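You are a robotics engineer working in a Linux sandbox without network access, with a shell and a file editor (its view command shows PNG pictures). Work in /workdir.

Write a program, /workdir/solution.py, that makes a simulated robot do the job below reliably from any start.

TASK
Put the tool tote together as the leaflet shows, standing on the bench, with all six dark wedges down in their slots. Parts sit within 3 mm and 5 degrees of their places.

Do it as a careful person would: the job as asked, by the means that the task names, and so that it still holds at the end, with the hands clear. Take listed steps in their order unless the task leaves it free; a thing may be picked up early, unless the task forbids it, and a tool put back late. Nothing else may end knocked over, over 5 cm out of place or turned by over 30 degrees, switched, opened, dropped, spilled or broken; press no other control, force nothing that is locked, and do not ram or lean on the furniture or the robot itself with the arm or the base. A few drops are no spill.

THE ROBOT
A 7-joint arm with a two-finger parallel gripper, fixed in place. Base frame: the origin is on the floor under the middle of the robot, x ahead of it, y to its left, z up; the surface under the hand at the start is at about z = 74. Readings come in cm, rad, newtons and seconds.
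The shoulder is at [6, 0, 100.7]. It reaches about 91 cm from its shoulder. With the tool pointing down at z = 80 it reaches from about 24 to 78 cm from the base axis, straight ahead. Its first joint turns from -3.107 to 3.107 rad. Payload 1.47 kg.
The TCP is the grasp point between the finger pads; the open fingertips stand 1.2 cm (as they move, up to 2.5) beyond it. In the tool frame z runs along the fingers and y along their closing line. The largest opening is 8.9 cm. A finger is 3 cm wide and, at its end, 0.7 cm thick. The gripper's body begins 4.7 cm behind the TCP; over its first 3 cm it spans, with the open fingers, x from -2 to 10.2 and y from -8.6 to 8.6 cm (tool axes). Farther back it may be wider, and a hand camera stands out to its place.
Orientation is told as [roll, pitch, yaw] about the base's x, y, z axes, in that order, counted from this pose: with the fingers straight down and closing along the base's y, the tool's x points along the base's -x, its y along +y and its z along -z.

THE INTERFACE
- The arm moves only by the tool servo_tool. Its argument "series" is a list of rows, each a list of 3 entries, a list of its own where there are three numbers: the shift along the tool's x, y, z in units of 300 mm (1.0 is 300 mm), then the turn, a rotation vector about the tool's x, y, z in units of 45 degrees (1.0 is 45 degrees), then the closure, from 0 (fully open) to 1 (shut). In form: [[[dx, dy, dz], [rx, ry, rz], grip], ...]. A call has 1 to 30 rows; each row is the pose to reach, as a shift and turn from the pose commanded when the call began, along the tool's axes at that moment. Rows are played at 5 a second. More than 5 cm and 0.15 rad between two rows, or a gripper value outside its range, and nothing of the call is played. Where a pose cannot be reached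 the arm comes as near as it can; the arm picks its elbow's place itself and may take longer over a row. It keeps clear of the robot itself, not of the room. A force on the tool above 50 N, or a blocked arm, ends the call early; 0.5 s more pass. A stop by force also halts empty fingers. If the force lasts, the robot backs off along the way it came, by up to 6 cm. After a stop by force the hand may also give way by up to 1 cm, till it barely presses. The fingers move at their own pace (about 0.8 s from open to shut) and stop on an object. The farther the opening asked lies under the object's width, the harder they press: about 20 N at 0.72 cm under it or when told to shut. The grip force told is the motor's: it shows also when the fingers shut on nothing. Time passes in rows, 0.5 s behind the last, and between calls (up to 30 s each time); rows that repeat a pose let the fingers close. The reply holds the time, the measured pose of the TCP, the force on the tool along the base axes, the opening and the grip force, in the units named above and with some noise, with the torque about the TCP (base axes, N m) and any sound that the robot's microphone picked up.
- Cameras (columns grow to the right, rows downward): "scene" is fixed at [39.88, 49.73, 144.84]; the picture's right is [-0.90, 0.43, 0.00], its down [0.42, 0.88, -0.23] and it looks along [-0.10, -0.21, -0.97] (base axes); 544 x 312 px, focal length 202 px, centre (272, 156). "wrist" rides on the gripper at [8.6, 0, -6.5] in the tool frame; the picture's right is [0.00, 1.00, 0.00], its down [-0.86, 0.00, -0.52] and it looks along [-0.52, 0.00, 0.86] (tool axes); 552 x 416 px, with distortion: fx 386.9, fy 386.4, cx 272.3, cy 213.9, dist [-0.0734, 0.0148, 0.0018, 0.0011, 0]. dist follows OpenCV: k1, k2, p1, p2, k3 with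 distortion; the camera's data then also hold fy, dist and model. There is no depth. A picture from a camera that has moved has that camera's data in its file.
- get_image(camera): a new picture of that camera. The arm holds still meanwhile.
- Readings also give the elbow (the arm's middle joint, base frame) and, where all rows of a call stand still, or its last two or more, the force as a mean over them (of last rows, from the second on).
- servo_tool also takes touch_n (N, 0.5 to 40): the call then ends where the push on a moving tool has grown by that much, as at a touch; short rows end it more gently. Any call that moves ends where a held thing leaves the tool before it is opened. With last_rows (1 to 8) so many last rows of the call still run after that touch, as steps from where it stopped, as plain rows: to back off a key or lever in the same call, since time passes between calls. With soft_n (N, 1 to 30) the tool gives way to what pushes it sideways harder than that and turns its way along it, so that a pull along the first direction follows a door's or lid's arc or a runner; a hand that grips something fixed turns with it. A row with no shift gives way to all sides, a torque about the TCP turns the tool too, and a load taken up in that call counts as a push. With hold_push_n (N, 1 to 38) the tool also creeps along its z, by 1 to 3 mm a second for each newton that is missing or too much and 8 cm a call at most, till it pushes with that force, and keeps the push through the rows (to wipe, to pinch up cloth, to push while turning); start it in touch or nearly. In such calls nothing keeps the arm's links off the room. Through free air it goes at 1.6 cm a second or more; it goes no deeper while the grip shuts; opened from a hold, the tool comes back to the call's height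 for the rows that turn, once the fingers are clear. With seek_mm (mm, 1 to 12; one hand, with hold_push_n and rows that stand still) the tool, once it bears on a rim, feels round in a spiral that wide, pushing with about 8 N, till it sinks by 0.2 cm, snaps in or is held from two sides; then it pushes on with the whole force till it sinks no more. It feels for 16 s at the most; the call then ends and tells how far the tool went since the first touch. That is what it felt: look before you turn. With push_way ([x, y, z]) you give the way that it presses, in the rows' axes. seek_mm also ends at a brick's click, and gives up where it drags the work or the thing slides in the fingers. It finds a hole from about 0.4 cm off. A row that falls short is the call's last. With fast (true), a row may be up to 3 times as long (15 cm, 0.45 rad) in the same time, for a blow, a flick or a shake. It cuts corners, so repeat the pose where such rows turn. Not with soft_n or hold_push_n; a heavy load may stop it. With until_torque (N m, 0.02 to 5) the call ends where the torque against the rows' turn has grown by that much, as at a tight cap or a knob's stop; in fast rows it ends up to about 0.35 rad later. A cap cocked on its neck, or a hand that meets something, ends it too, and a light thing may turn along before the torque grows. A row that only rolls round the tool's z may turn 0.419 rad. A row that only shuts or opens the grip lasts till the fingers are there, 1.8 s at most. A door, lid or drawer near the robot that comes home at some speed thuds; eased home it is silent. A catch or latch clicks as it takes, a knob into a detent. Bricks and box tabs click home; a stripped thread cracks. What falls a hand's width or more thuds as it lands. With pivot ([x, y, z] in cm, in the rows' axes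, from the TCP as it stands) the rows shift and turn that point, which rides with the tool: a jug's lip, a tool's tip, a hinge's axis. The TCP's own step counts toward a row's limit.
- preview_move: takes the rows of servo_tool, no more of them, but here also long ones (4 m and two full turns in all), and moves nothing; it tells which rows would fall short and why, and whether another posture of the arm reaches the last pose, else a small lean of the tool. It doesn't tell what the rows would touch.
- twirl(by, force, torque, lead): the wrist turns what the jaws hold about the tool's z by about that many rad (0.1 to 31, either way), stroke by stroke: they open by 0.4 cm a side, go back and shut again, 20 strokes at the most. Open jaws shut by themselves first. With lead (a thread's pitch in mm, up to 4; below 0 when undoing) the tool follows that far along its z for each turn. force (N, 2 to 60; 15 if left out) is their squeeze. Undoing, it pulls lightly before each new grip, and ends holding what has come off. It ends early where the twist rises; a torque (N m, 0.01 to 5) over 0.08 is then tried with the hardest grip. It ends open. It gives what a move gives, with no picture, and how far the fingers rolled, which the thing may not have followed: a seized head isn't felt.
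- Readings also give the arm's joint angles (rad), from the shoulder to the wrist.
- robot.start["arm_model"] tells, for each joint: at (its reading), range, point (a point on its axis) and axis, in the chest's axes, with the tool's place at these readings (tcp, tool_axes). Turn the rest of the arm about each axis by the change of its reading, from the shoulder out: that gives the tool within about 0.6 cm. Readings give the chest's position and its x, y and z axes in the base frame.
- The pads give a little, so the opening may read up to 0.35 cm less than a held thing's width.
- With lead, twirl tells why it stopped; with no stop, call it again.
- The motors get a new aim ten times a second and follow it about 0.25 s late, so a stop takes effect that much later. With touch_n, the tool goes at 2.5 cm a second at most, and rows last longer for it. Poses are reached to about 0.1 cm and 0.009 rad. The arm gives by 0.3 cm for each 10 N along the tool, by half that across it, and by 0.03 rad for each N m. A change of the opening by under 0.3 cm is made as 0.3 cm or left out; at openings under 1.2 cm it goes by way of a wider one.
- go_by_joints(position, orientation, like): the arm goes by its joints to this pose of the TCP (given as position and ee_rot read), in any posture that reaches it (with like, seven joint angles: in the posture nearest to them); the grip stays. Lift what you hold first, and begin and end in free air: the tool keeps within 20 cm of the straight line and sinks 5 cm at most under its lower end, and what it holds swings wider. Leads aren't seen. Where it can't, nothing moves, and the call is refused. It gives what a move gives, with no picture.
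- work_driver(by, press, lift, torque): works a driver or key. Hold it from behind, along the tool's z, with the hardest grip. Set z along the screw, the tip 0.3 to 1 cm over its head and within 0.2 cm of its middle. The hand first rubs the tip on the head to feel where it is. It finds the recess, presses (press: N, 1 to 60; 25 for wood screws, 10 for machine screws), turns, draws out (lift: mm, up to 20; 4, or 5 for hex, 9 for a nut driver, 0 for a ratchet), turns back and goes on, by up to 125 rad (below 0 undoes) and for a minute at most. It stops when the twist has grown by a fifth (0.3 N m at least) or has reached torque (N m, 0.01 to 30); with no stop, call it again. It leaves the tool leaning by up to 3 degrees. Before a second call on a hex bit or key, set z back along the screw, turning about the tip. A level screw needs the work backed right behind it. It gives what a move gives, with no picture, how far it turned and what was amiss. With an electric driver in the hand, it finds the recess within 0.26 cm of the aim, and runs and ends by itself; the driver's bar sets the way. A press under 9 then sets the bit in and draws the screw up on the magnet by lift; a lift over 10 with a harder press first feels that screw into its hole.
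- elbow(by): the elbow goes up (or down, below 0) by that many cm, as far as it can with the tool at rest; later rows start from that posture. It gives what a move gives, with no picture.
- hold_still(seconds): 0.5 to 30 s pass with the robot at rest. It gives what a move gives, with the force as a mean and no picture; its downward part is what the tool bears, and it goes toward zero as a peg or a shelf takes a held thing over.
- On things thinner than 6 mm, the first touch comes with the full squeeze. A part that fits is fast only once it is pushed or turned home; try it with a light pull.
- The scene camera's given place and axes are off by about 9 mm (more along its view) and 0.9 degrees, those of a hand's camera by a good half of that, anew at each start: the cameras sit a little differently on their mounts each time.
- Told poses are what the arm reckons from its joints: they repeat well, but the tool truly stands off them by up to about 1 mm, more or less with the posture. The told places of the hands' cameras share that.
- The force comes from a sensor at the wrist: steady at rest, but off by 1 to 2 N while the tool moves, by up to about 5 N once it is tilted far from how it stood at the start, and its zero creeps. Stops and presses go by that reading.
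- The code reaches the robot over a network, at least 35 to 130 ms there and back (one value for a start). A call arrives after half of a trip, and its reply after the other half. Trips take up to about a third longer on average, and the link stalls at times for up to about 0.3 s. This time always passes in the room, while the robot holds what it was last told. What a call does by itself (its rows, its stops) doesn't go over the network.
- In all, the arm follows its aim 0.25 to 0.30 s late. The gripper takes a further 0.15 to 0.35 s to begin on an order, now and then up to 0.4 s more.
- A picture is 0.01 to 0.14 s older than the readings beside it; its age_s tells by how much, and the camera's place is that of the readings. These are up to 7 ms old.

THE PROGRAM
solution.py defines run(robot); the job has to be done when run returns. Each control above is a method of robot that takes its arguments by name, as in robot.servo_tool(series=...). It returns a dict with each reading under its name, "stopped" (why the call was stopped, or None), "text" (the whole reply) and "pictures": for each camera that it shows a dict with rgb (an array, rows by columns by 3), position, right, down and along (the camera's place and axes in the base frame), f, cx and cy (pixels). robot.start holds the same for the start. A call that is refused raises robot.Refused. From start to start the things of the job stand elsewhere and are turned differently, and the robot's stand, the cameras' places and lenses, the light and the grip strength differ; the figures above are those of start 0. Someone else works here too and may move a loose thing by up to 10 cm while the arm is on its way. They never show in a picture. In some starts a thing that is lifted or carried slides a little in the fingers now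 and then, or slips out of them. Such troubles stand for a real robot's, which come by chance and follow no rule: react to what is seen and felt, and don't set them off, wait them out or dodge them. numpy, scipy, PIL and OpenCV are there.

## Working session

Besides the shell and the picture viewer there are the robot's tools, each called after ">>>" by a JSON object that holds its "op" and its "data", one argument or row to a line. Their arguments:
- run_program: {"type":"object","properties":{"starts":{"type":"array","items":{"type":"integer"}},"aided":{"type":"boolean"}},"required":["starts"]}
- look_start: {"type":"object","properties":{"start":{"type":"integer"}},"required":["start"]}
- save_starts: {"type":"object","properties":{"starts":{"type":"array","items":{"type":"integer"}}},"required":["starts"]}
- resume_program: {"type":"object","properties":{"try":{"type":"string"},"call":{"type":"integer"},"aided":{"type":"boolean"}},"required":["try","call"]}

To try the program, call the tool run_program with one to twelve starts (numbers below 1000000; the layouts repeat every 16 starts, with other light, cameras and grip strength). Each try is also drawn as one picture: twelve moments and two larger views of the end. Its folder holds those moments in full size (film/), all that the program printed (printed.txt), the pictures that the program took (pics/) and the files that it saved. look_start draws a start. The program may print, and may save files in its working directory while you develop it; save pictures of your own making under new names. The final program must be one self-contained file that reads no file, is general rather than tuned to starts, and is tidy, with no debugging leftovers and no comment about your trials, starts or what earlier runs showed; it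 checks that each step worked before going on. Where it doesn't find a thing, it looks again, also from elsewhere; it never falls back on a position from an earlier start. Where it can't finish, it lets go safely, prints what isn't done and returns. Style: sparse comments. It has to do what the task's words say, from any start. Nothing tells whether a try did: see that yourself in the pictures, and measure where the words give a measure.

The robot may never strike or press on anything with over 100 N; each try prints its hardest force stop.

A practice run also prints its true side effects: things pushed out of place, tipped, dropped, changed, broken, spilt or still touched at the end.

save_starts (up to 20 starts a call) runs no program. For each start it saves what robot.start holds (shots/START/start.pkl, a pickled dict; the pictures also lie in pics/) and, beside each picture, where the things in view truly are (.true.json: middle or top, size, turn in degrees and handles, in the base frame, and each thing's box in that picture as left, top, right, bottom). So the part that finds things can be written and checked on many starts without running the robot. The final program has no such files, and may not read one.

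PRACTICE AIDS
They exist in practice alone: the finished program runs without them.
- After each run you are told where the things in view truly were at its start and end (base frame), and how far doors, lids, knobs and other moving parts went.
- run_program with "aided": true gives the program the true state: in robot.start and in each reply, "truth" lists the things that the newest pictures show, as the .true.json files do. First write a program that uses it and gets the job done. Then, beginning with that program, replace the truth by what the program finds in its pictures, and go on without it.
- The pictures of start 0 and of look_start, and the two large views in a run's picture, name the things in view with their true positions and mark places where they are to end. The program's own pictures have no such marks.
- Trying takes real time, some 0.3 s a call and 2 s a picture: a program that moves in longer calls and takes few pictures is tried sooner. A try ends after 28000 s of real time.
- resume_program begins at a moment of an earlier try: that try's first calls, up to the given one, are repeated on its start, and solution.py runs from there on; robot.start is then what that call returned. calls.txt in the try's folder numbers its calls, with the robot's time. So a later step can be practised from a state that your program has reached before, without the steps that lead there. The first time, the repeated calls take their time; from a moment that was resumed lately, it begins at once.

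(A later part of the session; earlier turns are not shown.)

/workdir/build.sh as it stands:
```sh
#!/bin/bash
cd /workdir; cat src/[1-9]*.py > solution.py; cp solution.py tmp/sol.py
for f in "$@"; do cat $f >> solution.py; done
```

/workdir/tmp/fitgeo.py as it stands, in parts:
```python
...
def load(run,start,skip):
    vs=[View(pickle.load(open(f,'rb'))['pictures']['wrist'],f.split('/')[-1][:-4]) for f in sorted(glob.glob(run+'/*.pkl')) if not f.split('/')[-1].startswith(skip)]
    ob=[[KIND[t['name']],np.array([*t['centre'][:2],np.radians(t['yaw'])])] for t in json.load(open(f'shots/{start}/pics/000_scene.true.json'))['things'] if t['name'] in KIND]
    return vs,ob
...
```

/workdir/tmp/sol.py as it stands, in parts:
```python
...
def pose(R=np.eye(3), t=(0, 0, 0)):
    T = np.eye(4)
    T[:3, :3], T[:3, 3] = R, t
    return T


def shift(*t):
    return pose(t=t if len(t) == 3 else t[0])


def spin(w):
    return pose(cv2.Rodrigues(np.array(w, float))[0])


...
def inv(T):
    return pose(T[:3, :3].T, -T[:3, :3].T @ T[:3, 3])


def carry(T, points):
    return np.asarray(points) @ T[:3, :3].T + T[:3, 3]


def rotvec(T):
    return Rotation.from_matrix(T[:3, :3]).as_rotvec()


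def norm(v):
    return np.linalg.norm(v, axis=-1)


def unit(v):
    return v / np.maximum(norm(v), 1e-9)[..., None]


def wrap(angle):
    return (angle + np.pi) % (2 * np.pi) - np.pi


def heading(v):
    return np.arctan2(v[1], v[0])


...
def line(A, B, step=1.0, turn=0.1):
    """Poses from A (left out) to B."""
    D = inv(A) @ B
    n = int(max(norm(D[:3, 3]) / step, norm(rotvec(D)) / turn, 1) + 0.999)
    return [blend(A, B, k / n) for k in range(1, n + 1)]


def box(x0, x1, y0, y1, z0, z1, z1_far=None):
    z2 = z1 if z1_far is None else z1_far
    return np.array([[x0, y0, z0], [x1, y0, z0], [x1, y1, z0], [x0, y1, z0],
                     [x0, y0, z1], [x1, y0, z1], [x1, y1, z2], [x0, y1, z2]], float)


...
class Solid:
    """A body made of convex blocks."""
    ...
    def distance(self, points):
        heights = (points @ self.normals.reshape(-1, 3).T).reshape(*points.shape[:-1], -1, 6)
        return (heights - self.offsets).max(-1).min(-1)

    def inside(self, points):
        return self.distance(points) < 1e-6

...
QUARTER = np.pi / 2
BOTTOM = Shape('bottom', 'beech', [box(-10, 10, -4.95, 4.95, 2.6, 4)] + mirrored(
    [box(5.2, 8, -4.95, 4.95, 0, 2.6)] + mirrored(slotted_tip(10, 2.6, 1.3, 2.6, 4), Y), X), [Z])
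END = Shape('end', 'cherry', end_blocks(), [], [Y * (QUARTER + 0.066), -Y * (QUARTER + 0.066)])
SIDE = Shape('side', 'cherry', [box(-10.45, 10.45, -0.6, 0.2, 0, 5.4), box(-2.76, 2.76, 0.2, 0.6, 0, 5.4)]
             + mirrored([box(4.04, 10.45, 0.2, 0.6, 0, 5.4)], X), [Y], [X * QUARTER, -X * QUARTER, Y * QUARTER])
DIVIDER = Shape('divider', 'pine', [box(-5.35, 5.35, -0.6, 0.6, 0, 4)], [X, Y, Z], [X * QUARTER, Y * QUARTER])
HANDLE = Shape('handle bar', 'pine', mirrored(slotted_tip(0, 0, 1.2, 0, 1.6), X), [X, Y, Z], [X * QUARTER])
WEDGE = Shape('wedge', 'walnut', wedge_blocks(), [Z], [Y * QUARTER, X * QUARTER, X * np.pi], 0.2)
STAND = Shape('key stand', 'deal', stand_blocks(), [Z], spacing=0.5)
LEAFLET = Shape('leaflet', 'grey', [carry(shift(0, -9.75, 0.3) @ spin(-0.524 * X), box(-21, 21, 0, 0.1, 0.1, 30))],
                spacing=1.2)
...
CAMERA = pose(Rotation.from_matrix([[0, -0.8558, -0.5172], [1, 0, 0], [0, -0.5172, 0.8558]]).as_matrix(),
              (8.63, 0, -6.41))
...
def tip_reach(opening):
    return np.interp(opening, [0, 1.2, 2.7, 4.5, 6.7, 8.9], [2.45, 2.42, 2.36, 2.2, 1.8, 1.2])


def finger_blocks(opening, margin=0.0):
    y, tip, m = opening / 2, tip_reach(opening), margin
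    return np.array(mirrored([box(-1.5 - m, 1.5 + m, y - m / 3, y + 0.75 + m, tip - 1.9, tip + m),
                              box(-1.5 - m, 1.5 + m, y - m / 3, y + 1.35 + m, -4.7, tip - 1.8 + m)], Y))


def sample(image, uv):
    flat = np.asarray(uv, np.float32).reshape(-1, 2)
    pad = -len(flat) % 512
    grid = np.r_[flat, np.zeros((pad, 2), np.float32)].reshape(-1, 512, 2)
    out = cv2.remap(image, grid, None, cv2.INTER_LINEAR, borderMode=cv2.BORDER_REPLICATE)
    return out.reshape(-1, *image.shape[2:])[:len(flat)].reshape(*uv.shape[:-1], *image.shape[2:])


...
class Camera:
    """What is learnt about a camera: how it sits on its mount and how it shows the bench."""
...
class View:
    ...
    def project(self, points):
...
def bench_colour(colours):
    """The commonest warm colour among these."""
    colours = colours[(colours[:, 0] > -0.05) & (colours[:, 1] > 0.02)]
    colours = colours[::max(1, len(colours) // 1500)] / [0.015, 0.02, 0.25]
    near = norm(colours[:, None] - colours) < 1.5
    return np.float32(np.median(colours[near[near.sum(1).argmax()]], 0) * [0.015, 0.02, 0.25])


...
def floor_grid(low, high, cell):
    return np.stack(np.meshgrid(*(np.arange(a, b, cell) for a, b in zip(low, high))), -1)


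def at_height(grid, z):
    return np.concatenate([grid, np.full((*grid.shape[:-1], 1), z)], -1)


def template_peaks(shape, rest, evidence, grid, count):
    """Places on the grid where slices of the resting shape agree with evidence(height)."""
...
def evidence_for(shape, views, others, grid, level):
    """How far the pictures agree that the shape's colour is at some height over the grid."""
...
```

View /workdir/tmp/v.png

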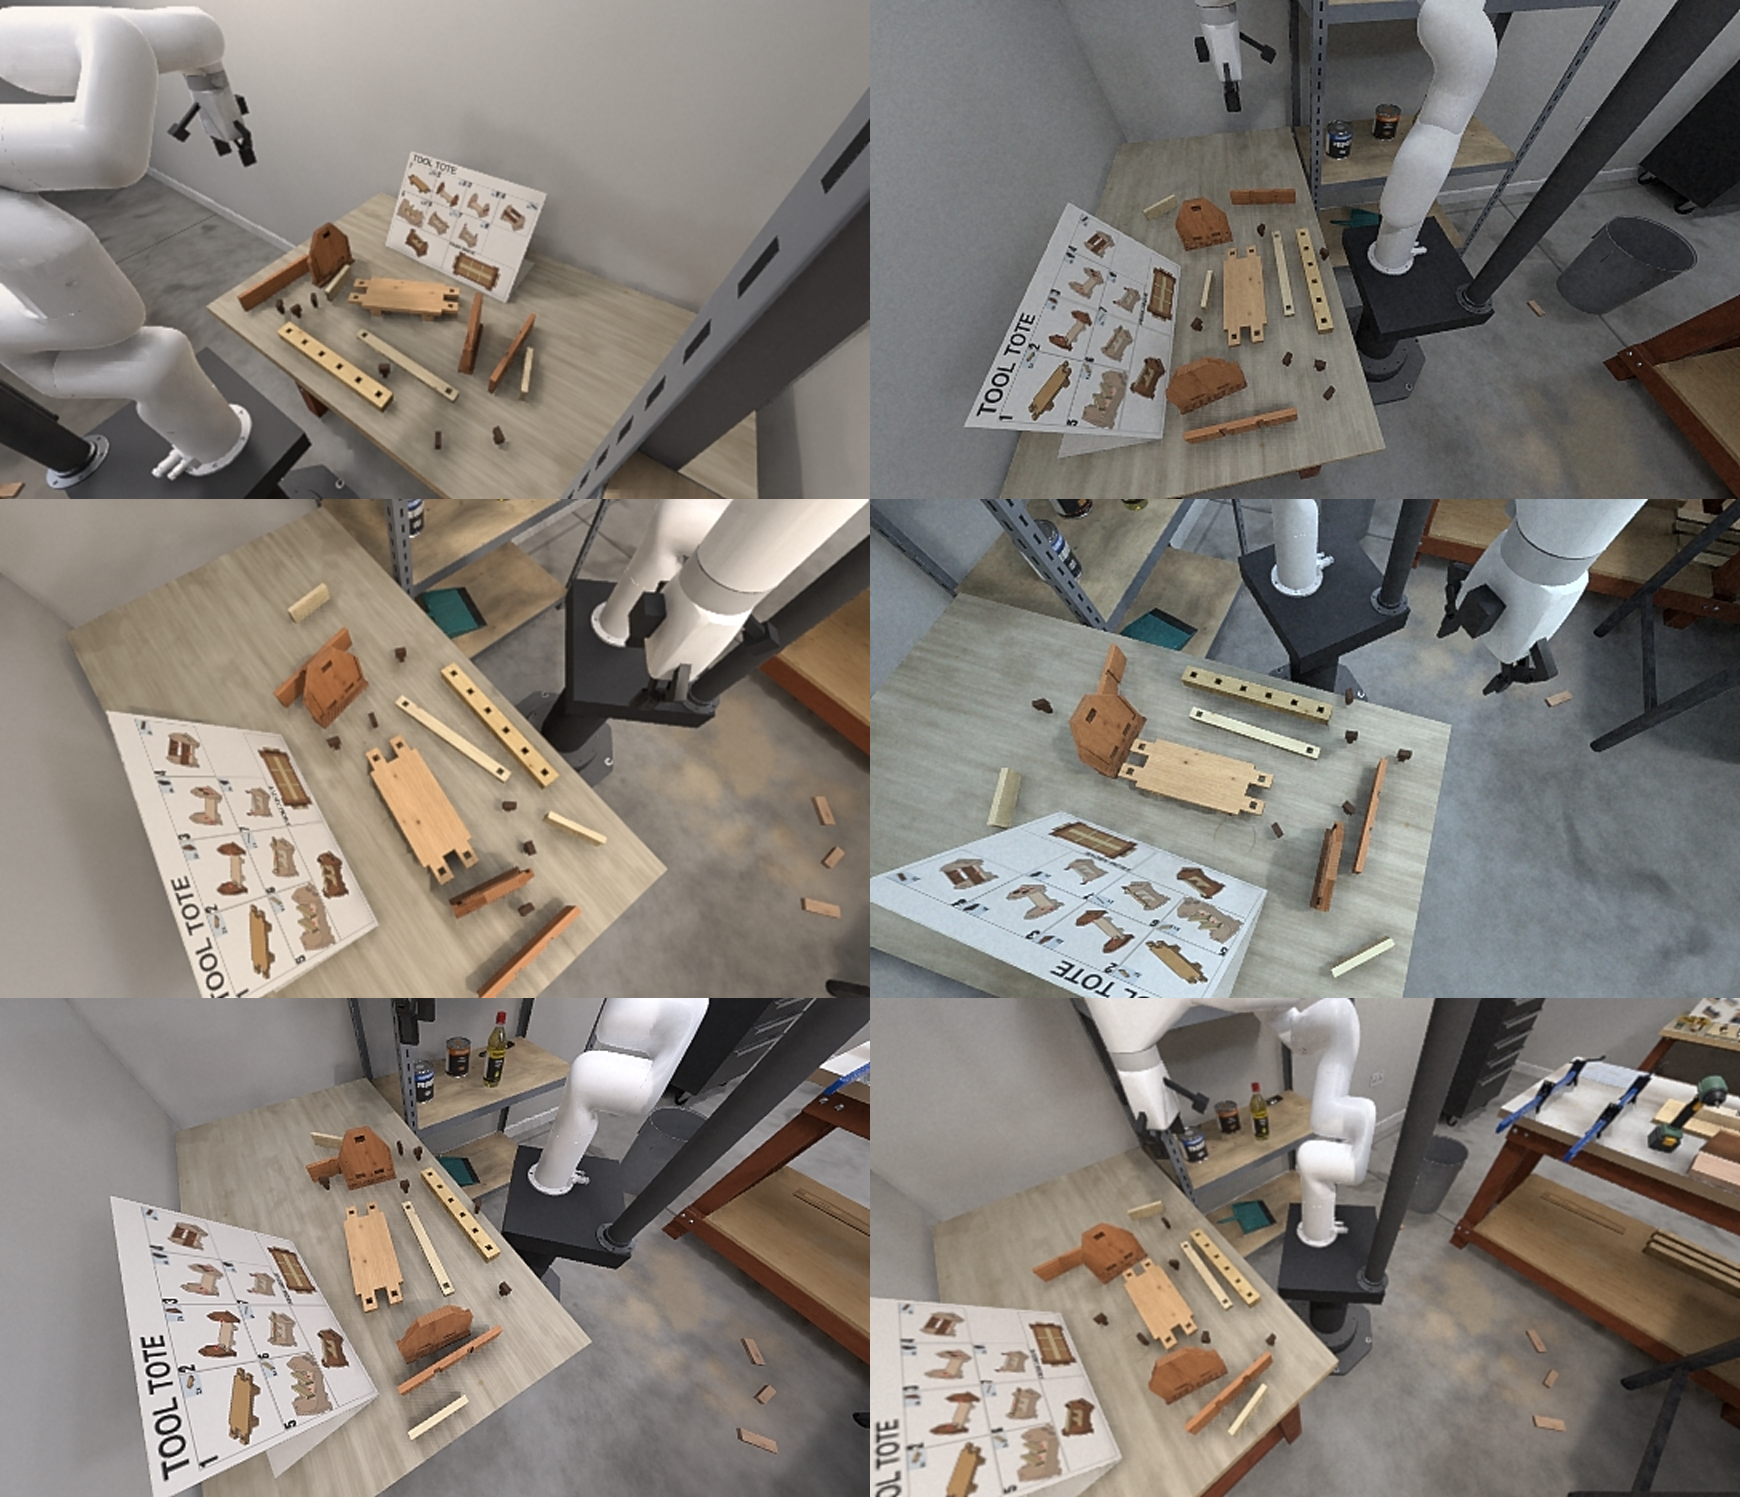

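```bash
cd /workdir && cat > src/30_arm.py <<'E'

# ---------------------------------------------------------------- arm

DOWN = pose(np.diag([-1.0, 1.0, -1.0]))
FULL = 8.88
LOWEST, HIGHEST = np.array([[-1.5, -1.3, -1, 0.6, -1.4, 0.2, -2.65], [2.0, 1.5, 1, 2.95, 1.4, 2.7, 2.65]])


class Trouble(Exception):
    """A step went otherwise than planned."""


class Arm:
    def __init__(self, robot):
        self.robot, self.reply, self.camera = robot, robot.start, Camera()
        model = robot.start['arm_model']
        chest = pose(np.transpose(robot.start['chest axes']), robot.start['chest position'])
        self.zero, self.pivots = np.array(model['at']), carry(chest, model['point'])
        self.axes = unit(np.array(model['axis']) @ chest[:3, :3].T)
        self.twists = [pose(np.cross(np.eye(3), axis), np.cross(pivot, axis)) * np.c_[[1, 1, 1, 0]]
                       for pivot, axis in zip(self.pivots, self.axes)]
        self.home = chest @ pose(np.transpose(model['tool_axes']), model['tcp'])
        self.shoulder = self.pivots[1]
        self.T, self.asked = self.measured, FULL

    @property
    def measured(self):
        return pose(Rotation.from_euler('xyz', self.reply['ee_rot']).as_matrix(), self.reply['position']) @ DOWN

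    @property
    def opening(self):
        return self.reply['opening']

    @property
    def joints(self):
        return np.array(self.reply['joint angles'])

    def forward(self, q):
        """Tool poses, and the joints' pivots and axes, for rows of joint angles."""
        T, pivots, axes = np.tile(np.eye(4), (len(q), 1, 1)), [], []
        for pivot, axis, K, angle in zip(self.pivots, self.axes, self.twists, (q - self.zero).T[..., None, None]):
            pivots.append(T[:, :3, :3] @ pivot + T[:, :3, 3])
            axes.append(T[:, :3, :3] @ axis)
            T = T @ (np.eye(4) + np.sin(angle) * K + (1 - np.cos(angle)) * (K @ K))
        return T @ self.home, np.stack(pivots, 1), np.stack(axes, 1)

    def solve(self, goals):
        """Joint angles with the elbow up for a stack of tool poses, and which of these are within reach."""
        goals = np.reshape(goals, (-1, 4, 4))
        azimuth = heading((goals[:, :3, 3] - 25 * goals[:, :3, 2] - self.shoulder).T)
        q = np.tile([0, 0.3, 0, 1.5, 0, 1.3, 0], (len(goals), 1))
        q[:, 0], q[:, 6] = azimuth, wrap(azimuth - heading(goals[:, :3, 0].T))
        used = [0, 1, 3, 4, 5, 6]
        for _ in range(12):
            T, pivots, axes = self.forward(q)
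            error = np.c_[goals[:, :3, 3] - T[:, :3, 3], 15 * np.cross(T[:, :3, :3], goals[:, :3, :3], axis=1).sum(2)]
            reached = norm(error) < 0.03
            if reached.all():
                break
            J = np.dstack([np.cross(axes, T[:, None, :3, 3] - pivots), 30 * axes])[:, used]
            change = np.linalg.solve(J @ J.transpose(0, 2, 1) + 0.5 * np.eye(6), J @ error[..., None])[..., 0]
            q[:, used] += change / np.maximum(1, np.abs(change).max(1) / 0.6)[:, None]
            q = np.clip(q, LOWEST, HIGHEST)
        return q, reached & (norm((pivots[:, 5] - self.shoulder)[:, :2]) > 15)

    def between(self, qa, qb):
        ends = self.forward(np.array([qa, qb]))[0]
        sweep = np.abs(qb - qa)
        n = int(max(norm(ends[0, :3, 3] - ends[1, :3, 3]) / 1.8, (sweep[0] + sweep[4:].sum()) / 0.1)) + 2
        return list(self.forward(np.linspace(qa, qb, n))[0])

    def follow(self, poses, opening=None, **options):
        """Plays the poses as rows. Tells whether the last was reached with no stop."""
        if opening is not None:
            self.asked = opening
        for first in range(0, len(poses), 25):
            part = poses[first:first + 25]
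            rows = [[(D[:3, 3] / 30).tolist(), (rotvec(D) / (np.pi / 4)).tolist(), 1 - self.asked / FULL]
                    for D in inv(self.T) @ np.array(part)]
            self.reply = self.robot.servo_tool(series=rows, **options)
            self.T = part[-1]
            if self.reply['stopped'] or 'out of reach' in self.reply['text']:
                self.T = self.measured
                return False
        return True

    def move(self, goal, step=1.0, **options):
        return self.follow(line(self.T, goal, step, min(0.1, step / 12)), **options)

    def set_opening(self, opening):
        self.follow([self.T] * 5, opening)

    def force(self):
        self.follow([self.T] * 3)
        return np.array(self.reply.get('mean force', self.reply['ft_force']))

    def by_joints(self, goal):
        self.reply = self.robot.go_by_joints(
            position=goal[:3, 3].tolist(), like=self.solve(goal)[0][0].tolist(),
            orientation=Rotation.from_matrix((goal @ DOWN)[:3, :3]).as_euler('xyz').tolist())
        self.T = self.measured

    def picture(self):
        return View(self.robot.get_image(camera='wrist')['pictures']['wrist'], self.camera, self.opening)


@functools.lru_cache(None)
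def hand_solids(opening):
    knuckle, half = tip_reach(opening) - 5.9, max(5, opening / 2 + 4.15)
    return Solid(finger_blocks(opening)), Solid([
        box(-2, 2, -half, half, -9, knuckle), box(-3.8, 3.8, -5.2, 5.2, -15, -7.7), box(-5, 5, -5, 5, -31, -15),
        box(6.8, 10.4, -2, 2, -8.8, -4.5), box(2, 8, -1, 1, -15, -7)])


def hand(opening):
    return hand_solids(round(float(opening), 1))


# For each shape: the axis that the jaws close along, the width there, and spots for the pads to cover.
PADS = {
    END: [(X, 1.4, [(0, 0, 14.6), (0, 5, 7), (0, -5, 7)]), (Z, 1.2, [(1.4, 0, 0.6), (-1.4, 0, 0.6)])],
    SIDE: [(Y, 1.2, [(x, 0, z) for x in (0, -1.3, 1.3, -6, 6, -8.8, 8.8) for z in (1.5, 3.9)]),
           (Z, 5.4, [(x, 0, 2.7) for x in (0, -6, 6, -8.8, 8.8)])],
    DIVIDER: [(Y, 1.2, [(x, 0, z) for x in (0, -3.8, 3.8) for z in (1.4, 2.6)]),
              (Z, 4, [(x, 0, 2) for x in (0, -3.8, 3.8)])],
    HANDLE: [(Y, 2.4, [(x, 0, 0.8) for x in np.linspace(-12, 12, 17)]), (Z, 1.6, [(0, 0, 0.8)])],
    WEDGE: [(Y, 2.4, [(0, 0, 3.2)]), (X, 1.2, [(0, 0, 3.2)])],
}


class Grasps:
    """The ways to hold a shape: tool poses in its frame, with their widths and the pads' area on it."""

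    def __init__(self, shape):
        small = shape is WEDGE
        pad = at_height(floor_grid((-1.35, -1.1), (1.4, 2.3), 0.18), 0)[..., [0, 2, 1]].reshape(-1, 3)
        found = []
        for (axis, width, spots), sign, turn in itertools.product(
                PADS[shape], (1, -1), np.linspace(0, 2 * np.pi, 48 if small else 24, endpoint=False)):
            ahead = carry(spin(turn * axis), np.roll(axis, 1))
            R = np.c_[np.cross(sign * axis, ahead), sign * axis, ahead]
            for spot, bite, aside in itertools.product(
                    spots, (1.2, 0.8, 0.4, 0.1, -0.2) if small else (1.4, 0.9, 0.35, 0.1),
                    (0, -0.6, 0.6, -0.9, 0.9, -1.2, 1.2) if small else (0,)):
                G = pose(R, spot) @ shift(aside, 0, bite - 2.35)
                touched = min(shape.inside(carry(G, pad + side * (width / 2 - 0.1) * Y)).sum() for side in (1, -1))
                body = hand(width)[1]
                if touched * 0.18 ** 2 > (0.75 if small else 1.2) and body.gap(shape, inv(G), 0.4) >= 0.4:
                    found.append((G, width, touched * 0.18 ** 2))
        self.G, self.width, self.area = map(np.array, zip(*found))


grasps_of = functools.lru_cache(None)(Grasps)
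E
cat > src/40_bench.py <<'E'

# ---------------------------------------------------------------- the bench

STOCK = {BOTTOM: 1, LEAFLET: 1, END: 2, SIDE: 2, STAND: 1, HANDLE: 1, DIVIDER: 2, WEDGE: 6}


class Bench:
    """Knows what stands where, and how to get about and look without touching it."""

    def __init__(self, robot):
        self.arm = Arm(robot)
        self.things, self.level, self.floor = [], 74.0, 0.0
        self.held = self.hold = self.outline = self.fence = None

    def of(self, shape):
        return [thing for thing in self.things if thing.shape is shape]

    def set_outline(self, points):
        """The bench reaches at least as far as these points; the hand stays near them and the robot."""
        self.outline = points[ConvexHull(points[:, :2]).vertices, :2]
        self.fence = ConvexHull(np.r_[self.outline, self.arm.shoulder[None, :2]]).equations

    def beyond_fence(self, points):
        return (points[..., :2] @ self.fence[:, :2].T + self.fence[:, 2]).max(-1)

    def gaps(self, T, opening, most=2.0):
        fingers, body = hand(opening)
        back = inv(T)
        for thing in self.things:
            if thing is not self.held and not thing.lost:
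                there = back @ thing.T
                gap = min(fingers.gap(thing.shape, there, most), body.gap(thing.shape, there, most + 0.4) - 0.4)
                if self.held:
                    gap = min(gap, self.held.shape.gap(thing.shape, inv(self.hold) @ there, most))
                yield thing, gap

    def room(self, T, opening, most=2.0):
        """The least gap round the hand at T and what it holds."""
        points = carry(T, np.concatenate([solid.hull for solid in hand(opening)]))
        least = min(points[:, 2].min() - self.level - self.floor, 10.5 - self.beyond_fence(points).max(), most)
        if self.held:
            least = min(least, carry(T @ self.hold, self.held.shape.hull)[:, 2].min() - self.level + 0.6)
        return min([least] + [gap for _, gap in self.gaps(T, opening, most)])

    def raised(self, T, z):
        inward = unit((self.arm.shoulder - T[:3, 3]) * [1, 1, 0])
        options = np.array([shift(k * inward + max(0, z - T[2, 3]) * Z) @ T for k in (0, 1, 2, 4, 7, 11, 16, -5, -10)])
        q, reached = self.arm.solve(options)
        return (options[reached.argmax()], q[reached.argmax()]) if reached.any() else None

    def route(self, goal, opening):
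        """The lowest clear way: up, across by the joints, and down."""
        here = self.arm.T
        tight = min(self.room(here, opening), self.room(goal, opening), 0.7) - 0.15
        D = inv(here) @ goal
        if norm(D[:3, 3]) < 5 and norm(rotvec(D)) < 0.3:
            if all(self.room(T, opening, 0.7) > tight for T in line(here, goal)):
                return line(here, goal)
        for z in min(here[2, 3], goal[2, 3]) + np.array([0, 1.5, 3, 5, 7, 10, 13, 16, 20, 24, 29, 35]):
            tops = self.raised(here, z), self.raised(goal, z)
            if None in tops:
                continue
            (A, qa), (B, qb) = tops
            across, up, down = self.arm.between(qa, qb)[1:-1] + [B], line(here, A, 1.5), line(B, goal, 1.5)
            if (all(self.room(T, opening, 1.3) > 1.2 for T in across[::-1])
                    and all(self.room(T, opening, 0.7) > tight for T in up + down)):
                return up + [A] + across + [B] + down
        raise Trouble('no clear way')

    def travel(self, goal, opening=None):
        arm = self.arm
        if not self.held and abs(arm.joints[2]) > 0.35 and self.room(arm.T, arm.opening, 4) > 3.5:
            arm.by_joints(arm.T)
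        path = self.route(goal, max(arm.opening, opening or 0))
        if not arm.follow(path, opening):
            raise Trouble('stopped on the way')
        if norm(arm.measured[:3, 3] - goal[:3, 3]) > 0.2:
            arm.T = arm.measured

    def viewpoint(self, target, distance, azimuth, slant=0.55):
        """A free tool pose from which the camera looks at the target, about as asked."""
        asked = np.array(list(itertools.product(np.arange(-7, 9) * np.pi / 8, (0.1, 0.32, 0.55, 0.8), (1, 1.2, 1.5))))
        asked = asked[np.argsort(np.abs(asked[:, 0]) + 2 * np.abs(asked[:, 1] - slant) + 2 * asked[:, 2])]
        poses = np.array([shift(target) @ spin((azimuth + turn) * Z) @ DOWN @ spin((tilt - 0.544) * -Y)
                          @ pose(CAMERA[:3, :3]) @ shift(0, 0, -distance * far) @ inv(CAMERA)
                          for turn, tilt, far in asked])
        for T in poses[self.arm.solve(poses)[1]]:
            eye = (T @ CAMERA)[:3, 3]
            spots = target + np.outer(np.linspace(0.2, 1, 40), eye - target)
            if self.room(T, FULL) > 1.5 and all(
                    t.lost or t is self.held or t.shape.distance(carry(inv(t.T), spots)).min() > 0.3
                    for t in self.things):
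                return T

    def view(self, target, distance, azimuth, slant=0.55):
        T = self.viewpoint(np.asarray(target, float), distance, azimuth, slant)
        if T is None:
            return []
        self.travel(T, FULL)
        return [self.arm.picture()]

    def rough_bottom(self):
        view = View(self.arm.robot.get_image(camera='scene')['pictures']['scene'], Camera())
        grid = floor_grid((15, -60), (90, 80), 0.7)
        uv, framed = view.project(at_height(grid, self.level))
        near = np.abs(norm(grid - self.arm.shoulder[:2]) - 54) < 26
        view.camera.bench = bench_colour(sample(view.colour, uv)[framed & near])
        evidence = evidence_for(BOTTOM, [view], [], grid, self.level)
        T = template_peaks(BOTTOM, BOTTOM.rests[0], lambda z: evidence(z) * near, grid, 1)[0][1]
        away = T[:2, 1] @ (T[:3, 3] - self.arm.shoulder)[:2] > 0
        return shift(0, 0, self.level) @ T @ spin((QUARTER if away else -QUARTER) * Z)

    def tour(self, frame, stops):
        self.set_outline(carry(frame, box(-14, 14, -28, 28, 0, 0)))
        return [view for u, v, azimuth, slant in stops
                for view in self.view(carry(frame, [u, v, 0]), 42, heading(frame[:, 0]) + azimuth, slant)]

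    def survey(self):
        arm = self.arm
        self.floor = 27
        arm.move(shift(0, 0, max(0, self.level + 33 - arm.T[2, 3])) @ arm.T, 2)
        frame = self.rough_bottom()
        outward = frame[:3, 3] - arm.shoulder
        arm.by_joints(shift(arm.shoulder + 42 * unit(outward * [1, 1, 0]) + (self.level + 35 - arm.shoulder[2]) * Z)
                      @ spin((heading(outward) - 0.9) * Z) @ DOWN)
        views = self.tour(frame, [(10, -10, -0.8, 0.8), (4, -30, -1.1, 0.55), (-8, -28, -2.2, 0.32),
                                  (0, 0, -1.9, 0.55), (-6, 0, 3.1, 0.1), (0, 0, 1.9, 0.55),
                                  (-8, 28, 2.2, 0.32), (4, 30, 1.1, 0.55), (10, 10, 0.8, 0.8)])
        self.floor = 0
        return frame, views
E
cat > tmp/d1.py <<'E'

def run(robot):
    import pickle
    pics=[]
    class R:
        start=robot.start
        def __getattr__(s,n):
            f=getattr(robot,n)
            def g(**k):
                o=f(**k)
                if n=='get_image': pics.append(o['pictures'])
                else: print(n,o['clock'],o['position'],o['joint angles'],o['stopped'],'REACH' if 'out of reach' in o['text'] else '')
                return o
            return g
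    b=Bench(R()); frame,views=b.survey()
    pickle.dump((frame,pics),open('survey.pkl','wb'))
E
./build.sh tmp/d1.py; cat > tmp/t3.py <<'E'
from sol import *
import pickle,time
class R: start=pickle.load(open('shots/0/start.pkl','rb'))
a=Arm(R); print(a.forward(a.zero[None])[0].round(2),a.measured.round(2))
for p,yaw in (([50,25,100],2.0),([76,0,78],1.),([78,0,78],1.),([30,0,80],1.),([50,0,90],0.3)):
    T=shift(p)@spin(yaw*Z)@DOWN; t=time.time(); q,ok=a.solve(T); print(q.round(2),ok,time.time()-t)
for s in PADS:
    t=time.time(); g=grasps_of(s); print(s.name,len(g.G),time.time()-t)
for az,tilt in ((0,0.544),(1,0.1),(1,.8)):
    T=shift(50,0,74)@spin(az*Z)@DOWN@spin((tilt-0.544)*-Y)@pose(CAMERA[:3,:3])@shift(0,0,-40)@inv(CAMERA); print((T@CAMERA).round(2)[:3])
E
python3 tmp/t3.py
```

```text
[[[ -1.    -0.     0.    42.49]
  [ -0.     1.     0.    18.38]
  [ -0.     0.    -1.   109.14]
  [  0.     0.     0.     1.  ]]] [[ -1.    -0.     0.    42.47]
 [ -0.     1.     0.    18.4 ]
 [  0.     0.    -1.   109.16]
 [  0.     0.     0.     1.  ]]
[[ 0.52  0.1   0.    1.82 -0.    1.22  1.66]] [ True] 0.0009276866912841797
[[-0.    1.06  0.    0.96 -0.    1.13  2.14]] [ True] 0.0011067390441894531
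[[-0.    1.23  0.    0.64 -0.    1.27  2.14]] [ True] 0.0012488365173339844
[[ 0.   -0.5   0.    2.95 -0.    0.59  2.14]] [False] 0.002415180206298828
[[-0.   -0.01  0.    2.26  0.    0.89  2.65]] [False] 0.002471923828125
end 380 0.720339298248291
side 1730 1.0775017738342285
divider 1144 0.22035741806030273
handle bar 1812 1.384310245513916
wedge 6088 1.2184069156646729
[[ -0.     0.86   0.52  29.31]
 [  1.     0.     0.    -0.  ]
 [ -0.     0.52  -0.86 108.23]]
[[-8.400e-01  5.400e-01  5.000e-02  4.785e+01]
 [ 5.400e-01  8.400e-01  8.000e-02 -3.350e+00]
 [ 0.000e+00  1.000e-01 -1.000e+00  1.138e+02]]
[[ -0.84   0.38   0.39  34.5 ]
 [  0.54   0.59   0.6  -24.14]
 [ -0.     0.72  -0.7  101.88]]
```

```bash
cd /workdir && sed -i 's/\[2.0, 1.5, 1, 2.95, 1.4, 2.7, 2.65\]/[2.0, 1.5, 1, 3.08, 1.4, 2.7, 2.65]/' src/30_arm.py && ./build.sh tmp/d1.py
```

```text
(no output)
```

>>> {"op": "run_program", "data": {
  "starts": [0,6]
}}

```text
start 0: the program ran to its end; ended at 47 s after 22 calls; force stops 0; side effects: none; picture: runs/014_start0/film.png
truly, at the start (base frame, cm): tote bottom middle [51.6, 35.4, 76.0], turned -54.0 degrees; tote end middle [37.3, 60.6, 82.2], turned -43.0 degrees; tote end middle [72.5, 29.3, 82.2], turned 135.0 degrees; grooved side middle [30.4, 65.2, 76.7], turned 42.0 degrees; grooved side middle [68.6, 17.5, 76.7], turned 48.0 degrees; tote divider middle [53.5, 48.0, 76.0], turned 138.0 degrees; tote divider middle [74.7, 8.4, 76.0], turned -147.0 degrees; handle bar middle [42.4, 28.4, 74.8], turned -50.0 degrees; tusk wedge middle [40.2, 53.1, 76.1], turned -76.0 degrees; tusk wedge middle [23.3, 46.3, 76.1], turned 10.0 degrees; tusk wedge middle [25.9, 43.2, 76.1], turned -35.0 degrees; tusk wedge middle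 [54.0, 15.2, 76.1], turned 167.0 degrees; tusk wedge middle [30.5, 46.4, 76.1], turned -154.0 degrees; tusk wedge middle [57.3, 9.5, 76.1], turned 5.0 degrees; key stand middle [36.2, 26.3, 75.4], turned -45.0 degrees
truly, at the end (base frame, cm): tote bottom middle [51.6, 35.4, 76.0], turned -54.0 degrees; tote end middle [37.3, 60.6, 82.2], turned -43.0 degrees; tote end middle [72.5, 29.3, 82.2], turned 135.0 degrees; grooved side middle [30.4, 65.2, 76.7], turned 42.0 degrees; grooved side middle [68.6, 17.5, 76.7], turned 48.0 degrees; tote divider middle [53.5, 48.0, 76.0], turned 138.0 degrees; tote divider middle [74.7, 8.4, 76.0], turned -147.0 degrees; handle bar middle [42.4, 28.4, 74.8], turned -50.0 degrees; tusk wedge middle [40.2, 53.1, 76.1], turned -76.0 degrees; tusk wedge middle [23.3, 46.3, 76.1], turned 10.0 degrees; tusk wedge middle [25.9, 43.2, 76.1], turned -35.0 degrees; tusk wedge middle [54.0, 15.2, 76.1], turned 167.0 degrees; tusk wedge middle [30.5, 46.4, 76.1], turned -154.0 degrees; tusk wedge middle [57.3, 9.5, 76.1], turned 5.0 degrees; key stand middle [36.2, 26.3, 75.4], turned -45.0 degrees
servo_tool 0.8 [42.48, 18.38, 109.16] [1.403, -0.353, -0.77, 1.925, -0.244, 1.477, -2.456] None 
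go_by_joints 2.9 [39.28, 25.66, 109.01] [0.646, -0.197, 0.01, 1.899, 0.002, 1.438, -2.246] None 
servo_tool 6.6 [38.8, 36.75, 105.09] [0.745, -0.051, 0.19, 1.899, -0.232, 1.192, -1.96] None 
servo_tool 11.1 [55.8, 20.58, 110.53] [0.424, 0.23, -0.033, 1.356, -0.002, 1.55, -2.283] None 
servo_tool 15.6 [60.66, 13.31, 105.68] [0.291, 0.265, -0.171, 1.477, 0.272, 1.386, -1.497] None 
servo_tool 20.5 [48.86, 40.41, 105.63] [0.672, 0.323, 0.005, 1.401, 0.213, 1.346, -1.239] None 
servo_tool 26.2 [45.15, 30.43, 106.27] [0.661, -0.262, 0.012, 2.197, -0.051, 0.768, 0.115] None 
servo_tool 27.0 [45.15, 30.44, 106.26] [0.661, -0.262, 0.012, 2.197, -0.051, 0.768, 0.115] None 
servo_tool 32.5 [55.77, 30.91, 105.67] [0.635, 0.319, 0.005, 1.403, -0.22, 1.358, 1.292] None 
servo_tool 37.5 [33.57, 50.5, 105.7] [0.99, 0.328, 0.216, 1.388, -0.295, 1.428, 1.55] None 
servo_tool 42.0 [39.08, 43.66, 110.55] [0.871, 0.269, 0.065, 1.304, -0.016, 1.567, 2.342] None 
servo_tool 46.5 [49.19, 22.53, 105.12] [0.543, -0.084, -0.152, 1.936, 0.223, 1.166, 2.03] None

start 6: the program ran to its end; ended at 58 s after 25 calls; force stops 0; side effects: none; picture: runs/014_start6/film.png
truly, at the start (base frame, cm): tote bottom middle [47.2, 5.7, 76.0], turned -91.0 degrees; tote end middle [55.4, 27.7, 82.2], turned -77.0 degrees; tote end middle [56.8, -15.5, 82.2], turned 96.0 degrees; grooved side middle [49.3, 35.7, 76.7], turned 1.0 degrees; grooved side middle [38.9, -29.5, 76.7], turned -9.0 degrees; tote divider middle [56.3, 3.4, 76.0], turned 82.0 degrees; tote divider middle [71.4, -31.3, 76.0], turned 35.0 degrees; handle bar middle [36.8, -0.7, 74.8], turned -90.0 degrees; tusk wedge middle [31.8, 33.1, 76.1], turned 127.0 degrees; tusk wedge middle [24.6, -2.7, 76.1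], turned 43.0 degrees; tusk wedge middle [58.7, 12.5, 76.1], turned -35.0 degrees; tusk wedge middle [39.1, 24.6, 76.1], turned 142.0 degrees; tusk wedge middle [32.4, 27.1, 76.1], turned 64.0 degrees; tusk wedge middle [41.0, -15.1, 76.1], turned 135.0 degrees
truly, at the end (base frame, cm): tote bottom middle [47.2, 5.7, 76.0], turned -91.0 degrees; tote end middle [55.4, 27.7, 82.2], turned -77.0 degrees; tote end middle [56.8, -15.5, 82.2], turned 96.0 degrees; grooved side middle [49.3, 35.7, 76.7], turned 1.0 degrees; grooved side middle [38.9, -29.5, 76.7], turned -9.0 degrees; tote divider middle [56.3, 3.4, 76.0], turned 82.0 degrees; tote divider middle [71.4, -31.3, 76.0], turned 35.0 degrees; handle bar middle [36.8, -0.7, 74.8], turned -90.0 degrees; tusk wedge middle [31.8, 33.1, 76.1], turned 127.0 degrees; tusk wedge middle [24.6, -2.7, 76.1], turned 43.0 degrees; tusk wedge middle [58.7, 12.5, 76.1], turned -35.0 degrees; tusk wedge middle [39.1, 24.6, 76.1], turned 142.0 degrees; tusk wedge middle [32.4, 27.1, 76.1], turned 64.0 degrees; tusk wedge middle [41.0, -15.1, 76.1], turned 135.0 degrees; key stand middle [29.2, 3.0, 75.4], turned -90.0 degrees; leaflet middle [74.4, 13.3, 87.3], turned -91.0 degrees
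servo_tool 0.8 [42.68, -26.36, 110.77] [-0.674, -0.082, 0.047, 1.728, 0.003, 1.496, 2.513] None 
go_by_joints 7.6 [47.54, 5.81, 109.04] [0.106, -0.201, 0.031, 1.901, 0.002, 1.438, -2.244] None 
servo_tool 12.0 [39.52, 15.08, 105.15] [0.248, -0.438, 0.265, 2.238, -0.136, 1.279, -1.756] None 
servo_tool 17.3 [42.45, -8.18, 110.52] [0.028, -0.349, -0.199, 1.986, -0.07, 1.503, -2.14] None 
servo_tool 21.8 [41.57, -16.81, 105.6] [-0.197, -0.34, -0.316, 2.135, 0.124, 1.295, -1.415] None 
servo_tool 27.6 [53.83, 22.18, 110.65] [0.286, 0.197, 0.171, 1.4, -0.031, 1.552, -0.73] None 
servo_tool 28.6 [53.93, 22.16, 110.61] [0.284, 0.201, 0.171, 1.398, -0.03, 1.552, -0.73] None 
servo_tool 34.3 [40.39, 6.28, 106.25] [0.07, -0.799, 0.147, 2.569, -0.019, 0.941, 0.304] None 
servo_tool 35.1 [40.41, 6.28, 106.27] [0.07, -0.799, 0.147, 2.569, -0.019, 0.942, 0.304] None 
servo_tool 40.5 [51.98, -11.2, 110.5] [-0.309, -0.003, 0.065, 1.648, 0.009, 1.504, 1.049] None 
servo_tool 46.2 [44.21, 29.01, 105.73] [0.223, 0.031, 0.538, 1.754, -0.232, 1.408, 1.803] None 
servo_tool 47.2 [44.2, 29.01, 105.75] [0.223, 0.031, 0.539, 1.756, -0.23, 1.408, 1.801] None 
servo_tool 51.6 [44.02, 20.28, 110.62] [0.063, -0.169, 0.377, 1.812, 0.072, 1.485, 2.524] None 
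go_by_joints 53.0 [44.0, 20.3, 110.63] [0.387, -0.162, 0.091, 1.819, 0.019, 1.477, 2.569] None 
servo_tool 57.8 [38.42, -2.48, 105.16] [0.188, -0.705, -0.298, 2.433, -0.014, 1.215, 2.346] None
```

```bash
cd /workdir; cat runs/014_start0/printed.txt
```

```text
servo_tool 0.8 [42.48, 18.38, 109.16] [1.403, -0.353, -0.77, 1.925, -0.244, 1.477, -2.456] None 
go_by_joints 2.9 [39.28, 25.66, 109.01] [0.646, -0.197, 0.01, 1.899, 0.002, 1.438, -2.246] None 
servo_tool 6.6 [38.8, 36.75, 105.09] [0.745, -0.051, 0.19, 1.899, -0.232, 1.192, -1.96] None 
servo_tool 11.1 [55.8, 20.58, 110.53] [0.424, 0.23, -0.033, 1.356, -0.002, 1.55, -2.283] None 
servo_tool 15.6 [60.66, 13.31, 105.68] [0.291, 0.265, -0.171, 1.477, 0.272, 1.386, -1.497] None 
servo_tool 20.5 [48.86, 40.41, 105.63] [0.672, 0.323, 0.005, 1.401, 0.213, 1.346, -1.239] None 
servo_tool 26.2 [45.15, 30.43, 106.27] [0.661, -0.262, 0.012, 2.197, -0.051, 0.768, 0.115] None 
servo_tool 27.0 [45.15, 30.44, 106.26] [0.661, -0.262, 0.012, 2.197, -0.051, 0.768, 0.115] None 
servo_tool 32.5 [55.77, 30.91, 105.67] [0.635, 0.319, 0.005, 1.403, -0.22, 1.358, 1.292] None 
servo_tool 37.5 [33.57, 50.5, 105.7] [0.99, 0.328, 0.216, 1.388, -0.295, 1.428, 1.55] None 
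servo_tool 42.0 [39.08, 43.66, 110.55] [0.871, 0.269, 0.065, 1.304, -0.016, 1.567, 2.342] None 
servo_tool 46.5 [49.19, 22.53, 105.12] [0.543, -0.084, -0.152, 1.936, 0.223, 1.166, 2.03] None 
```

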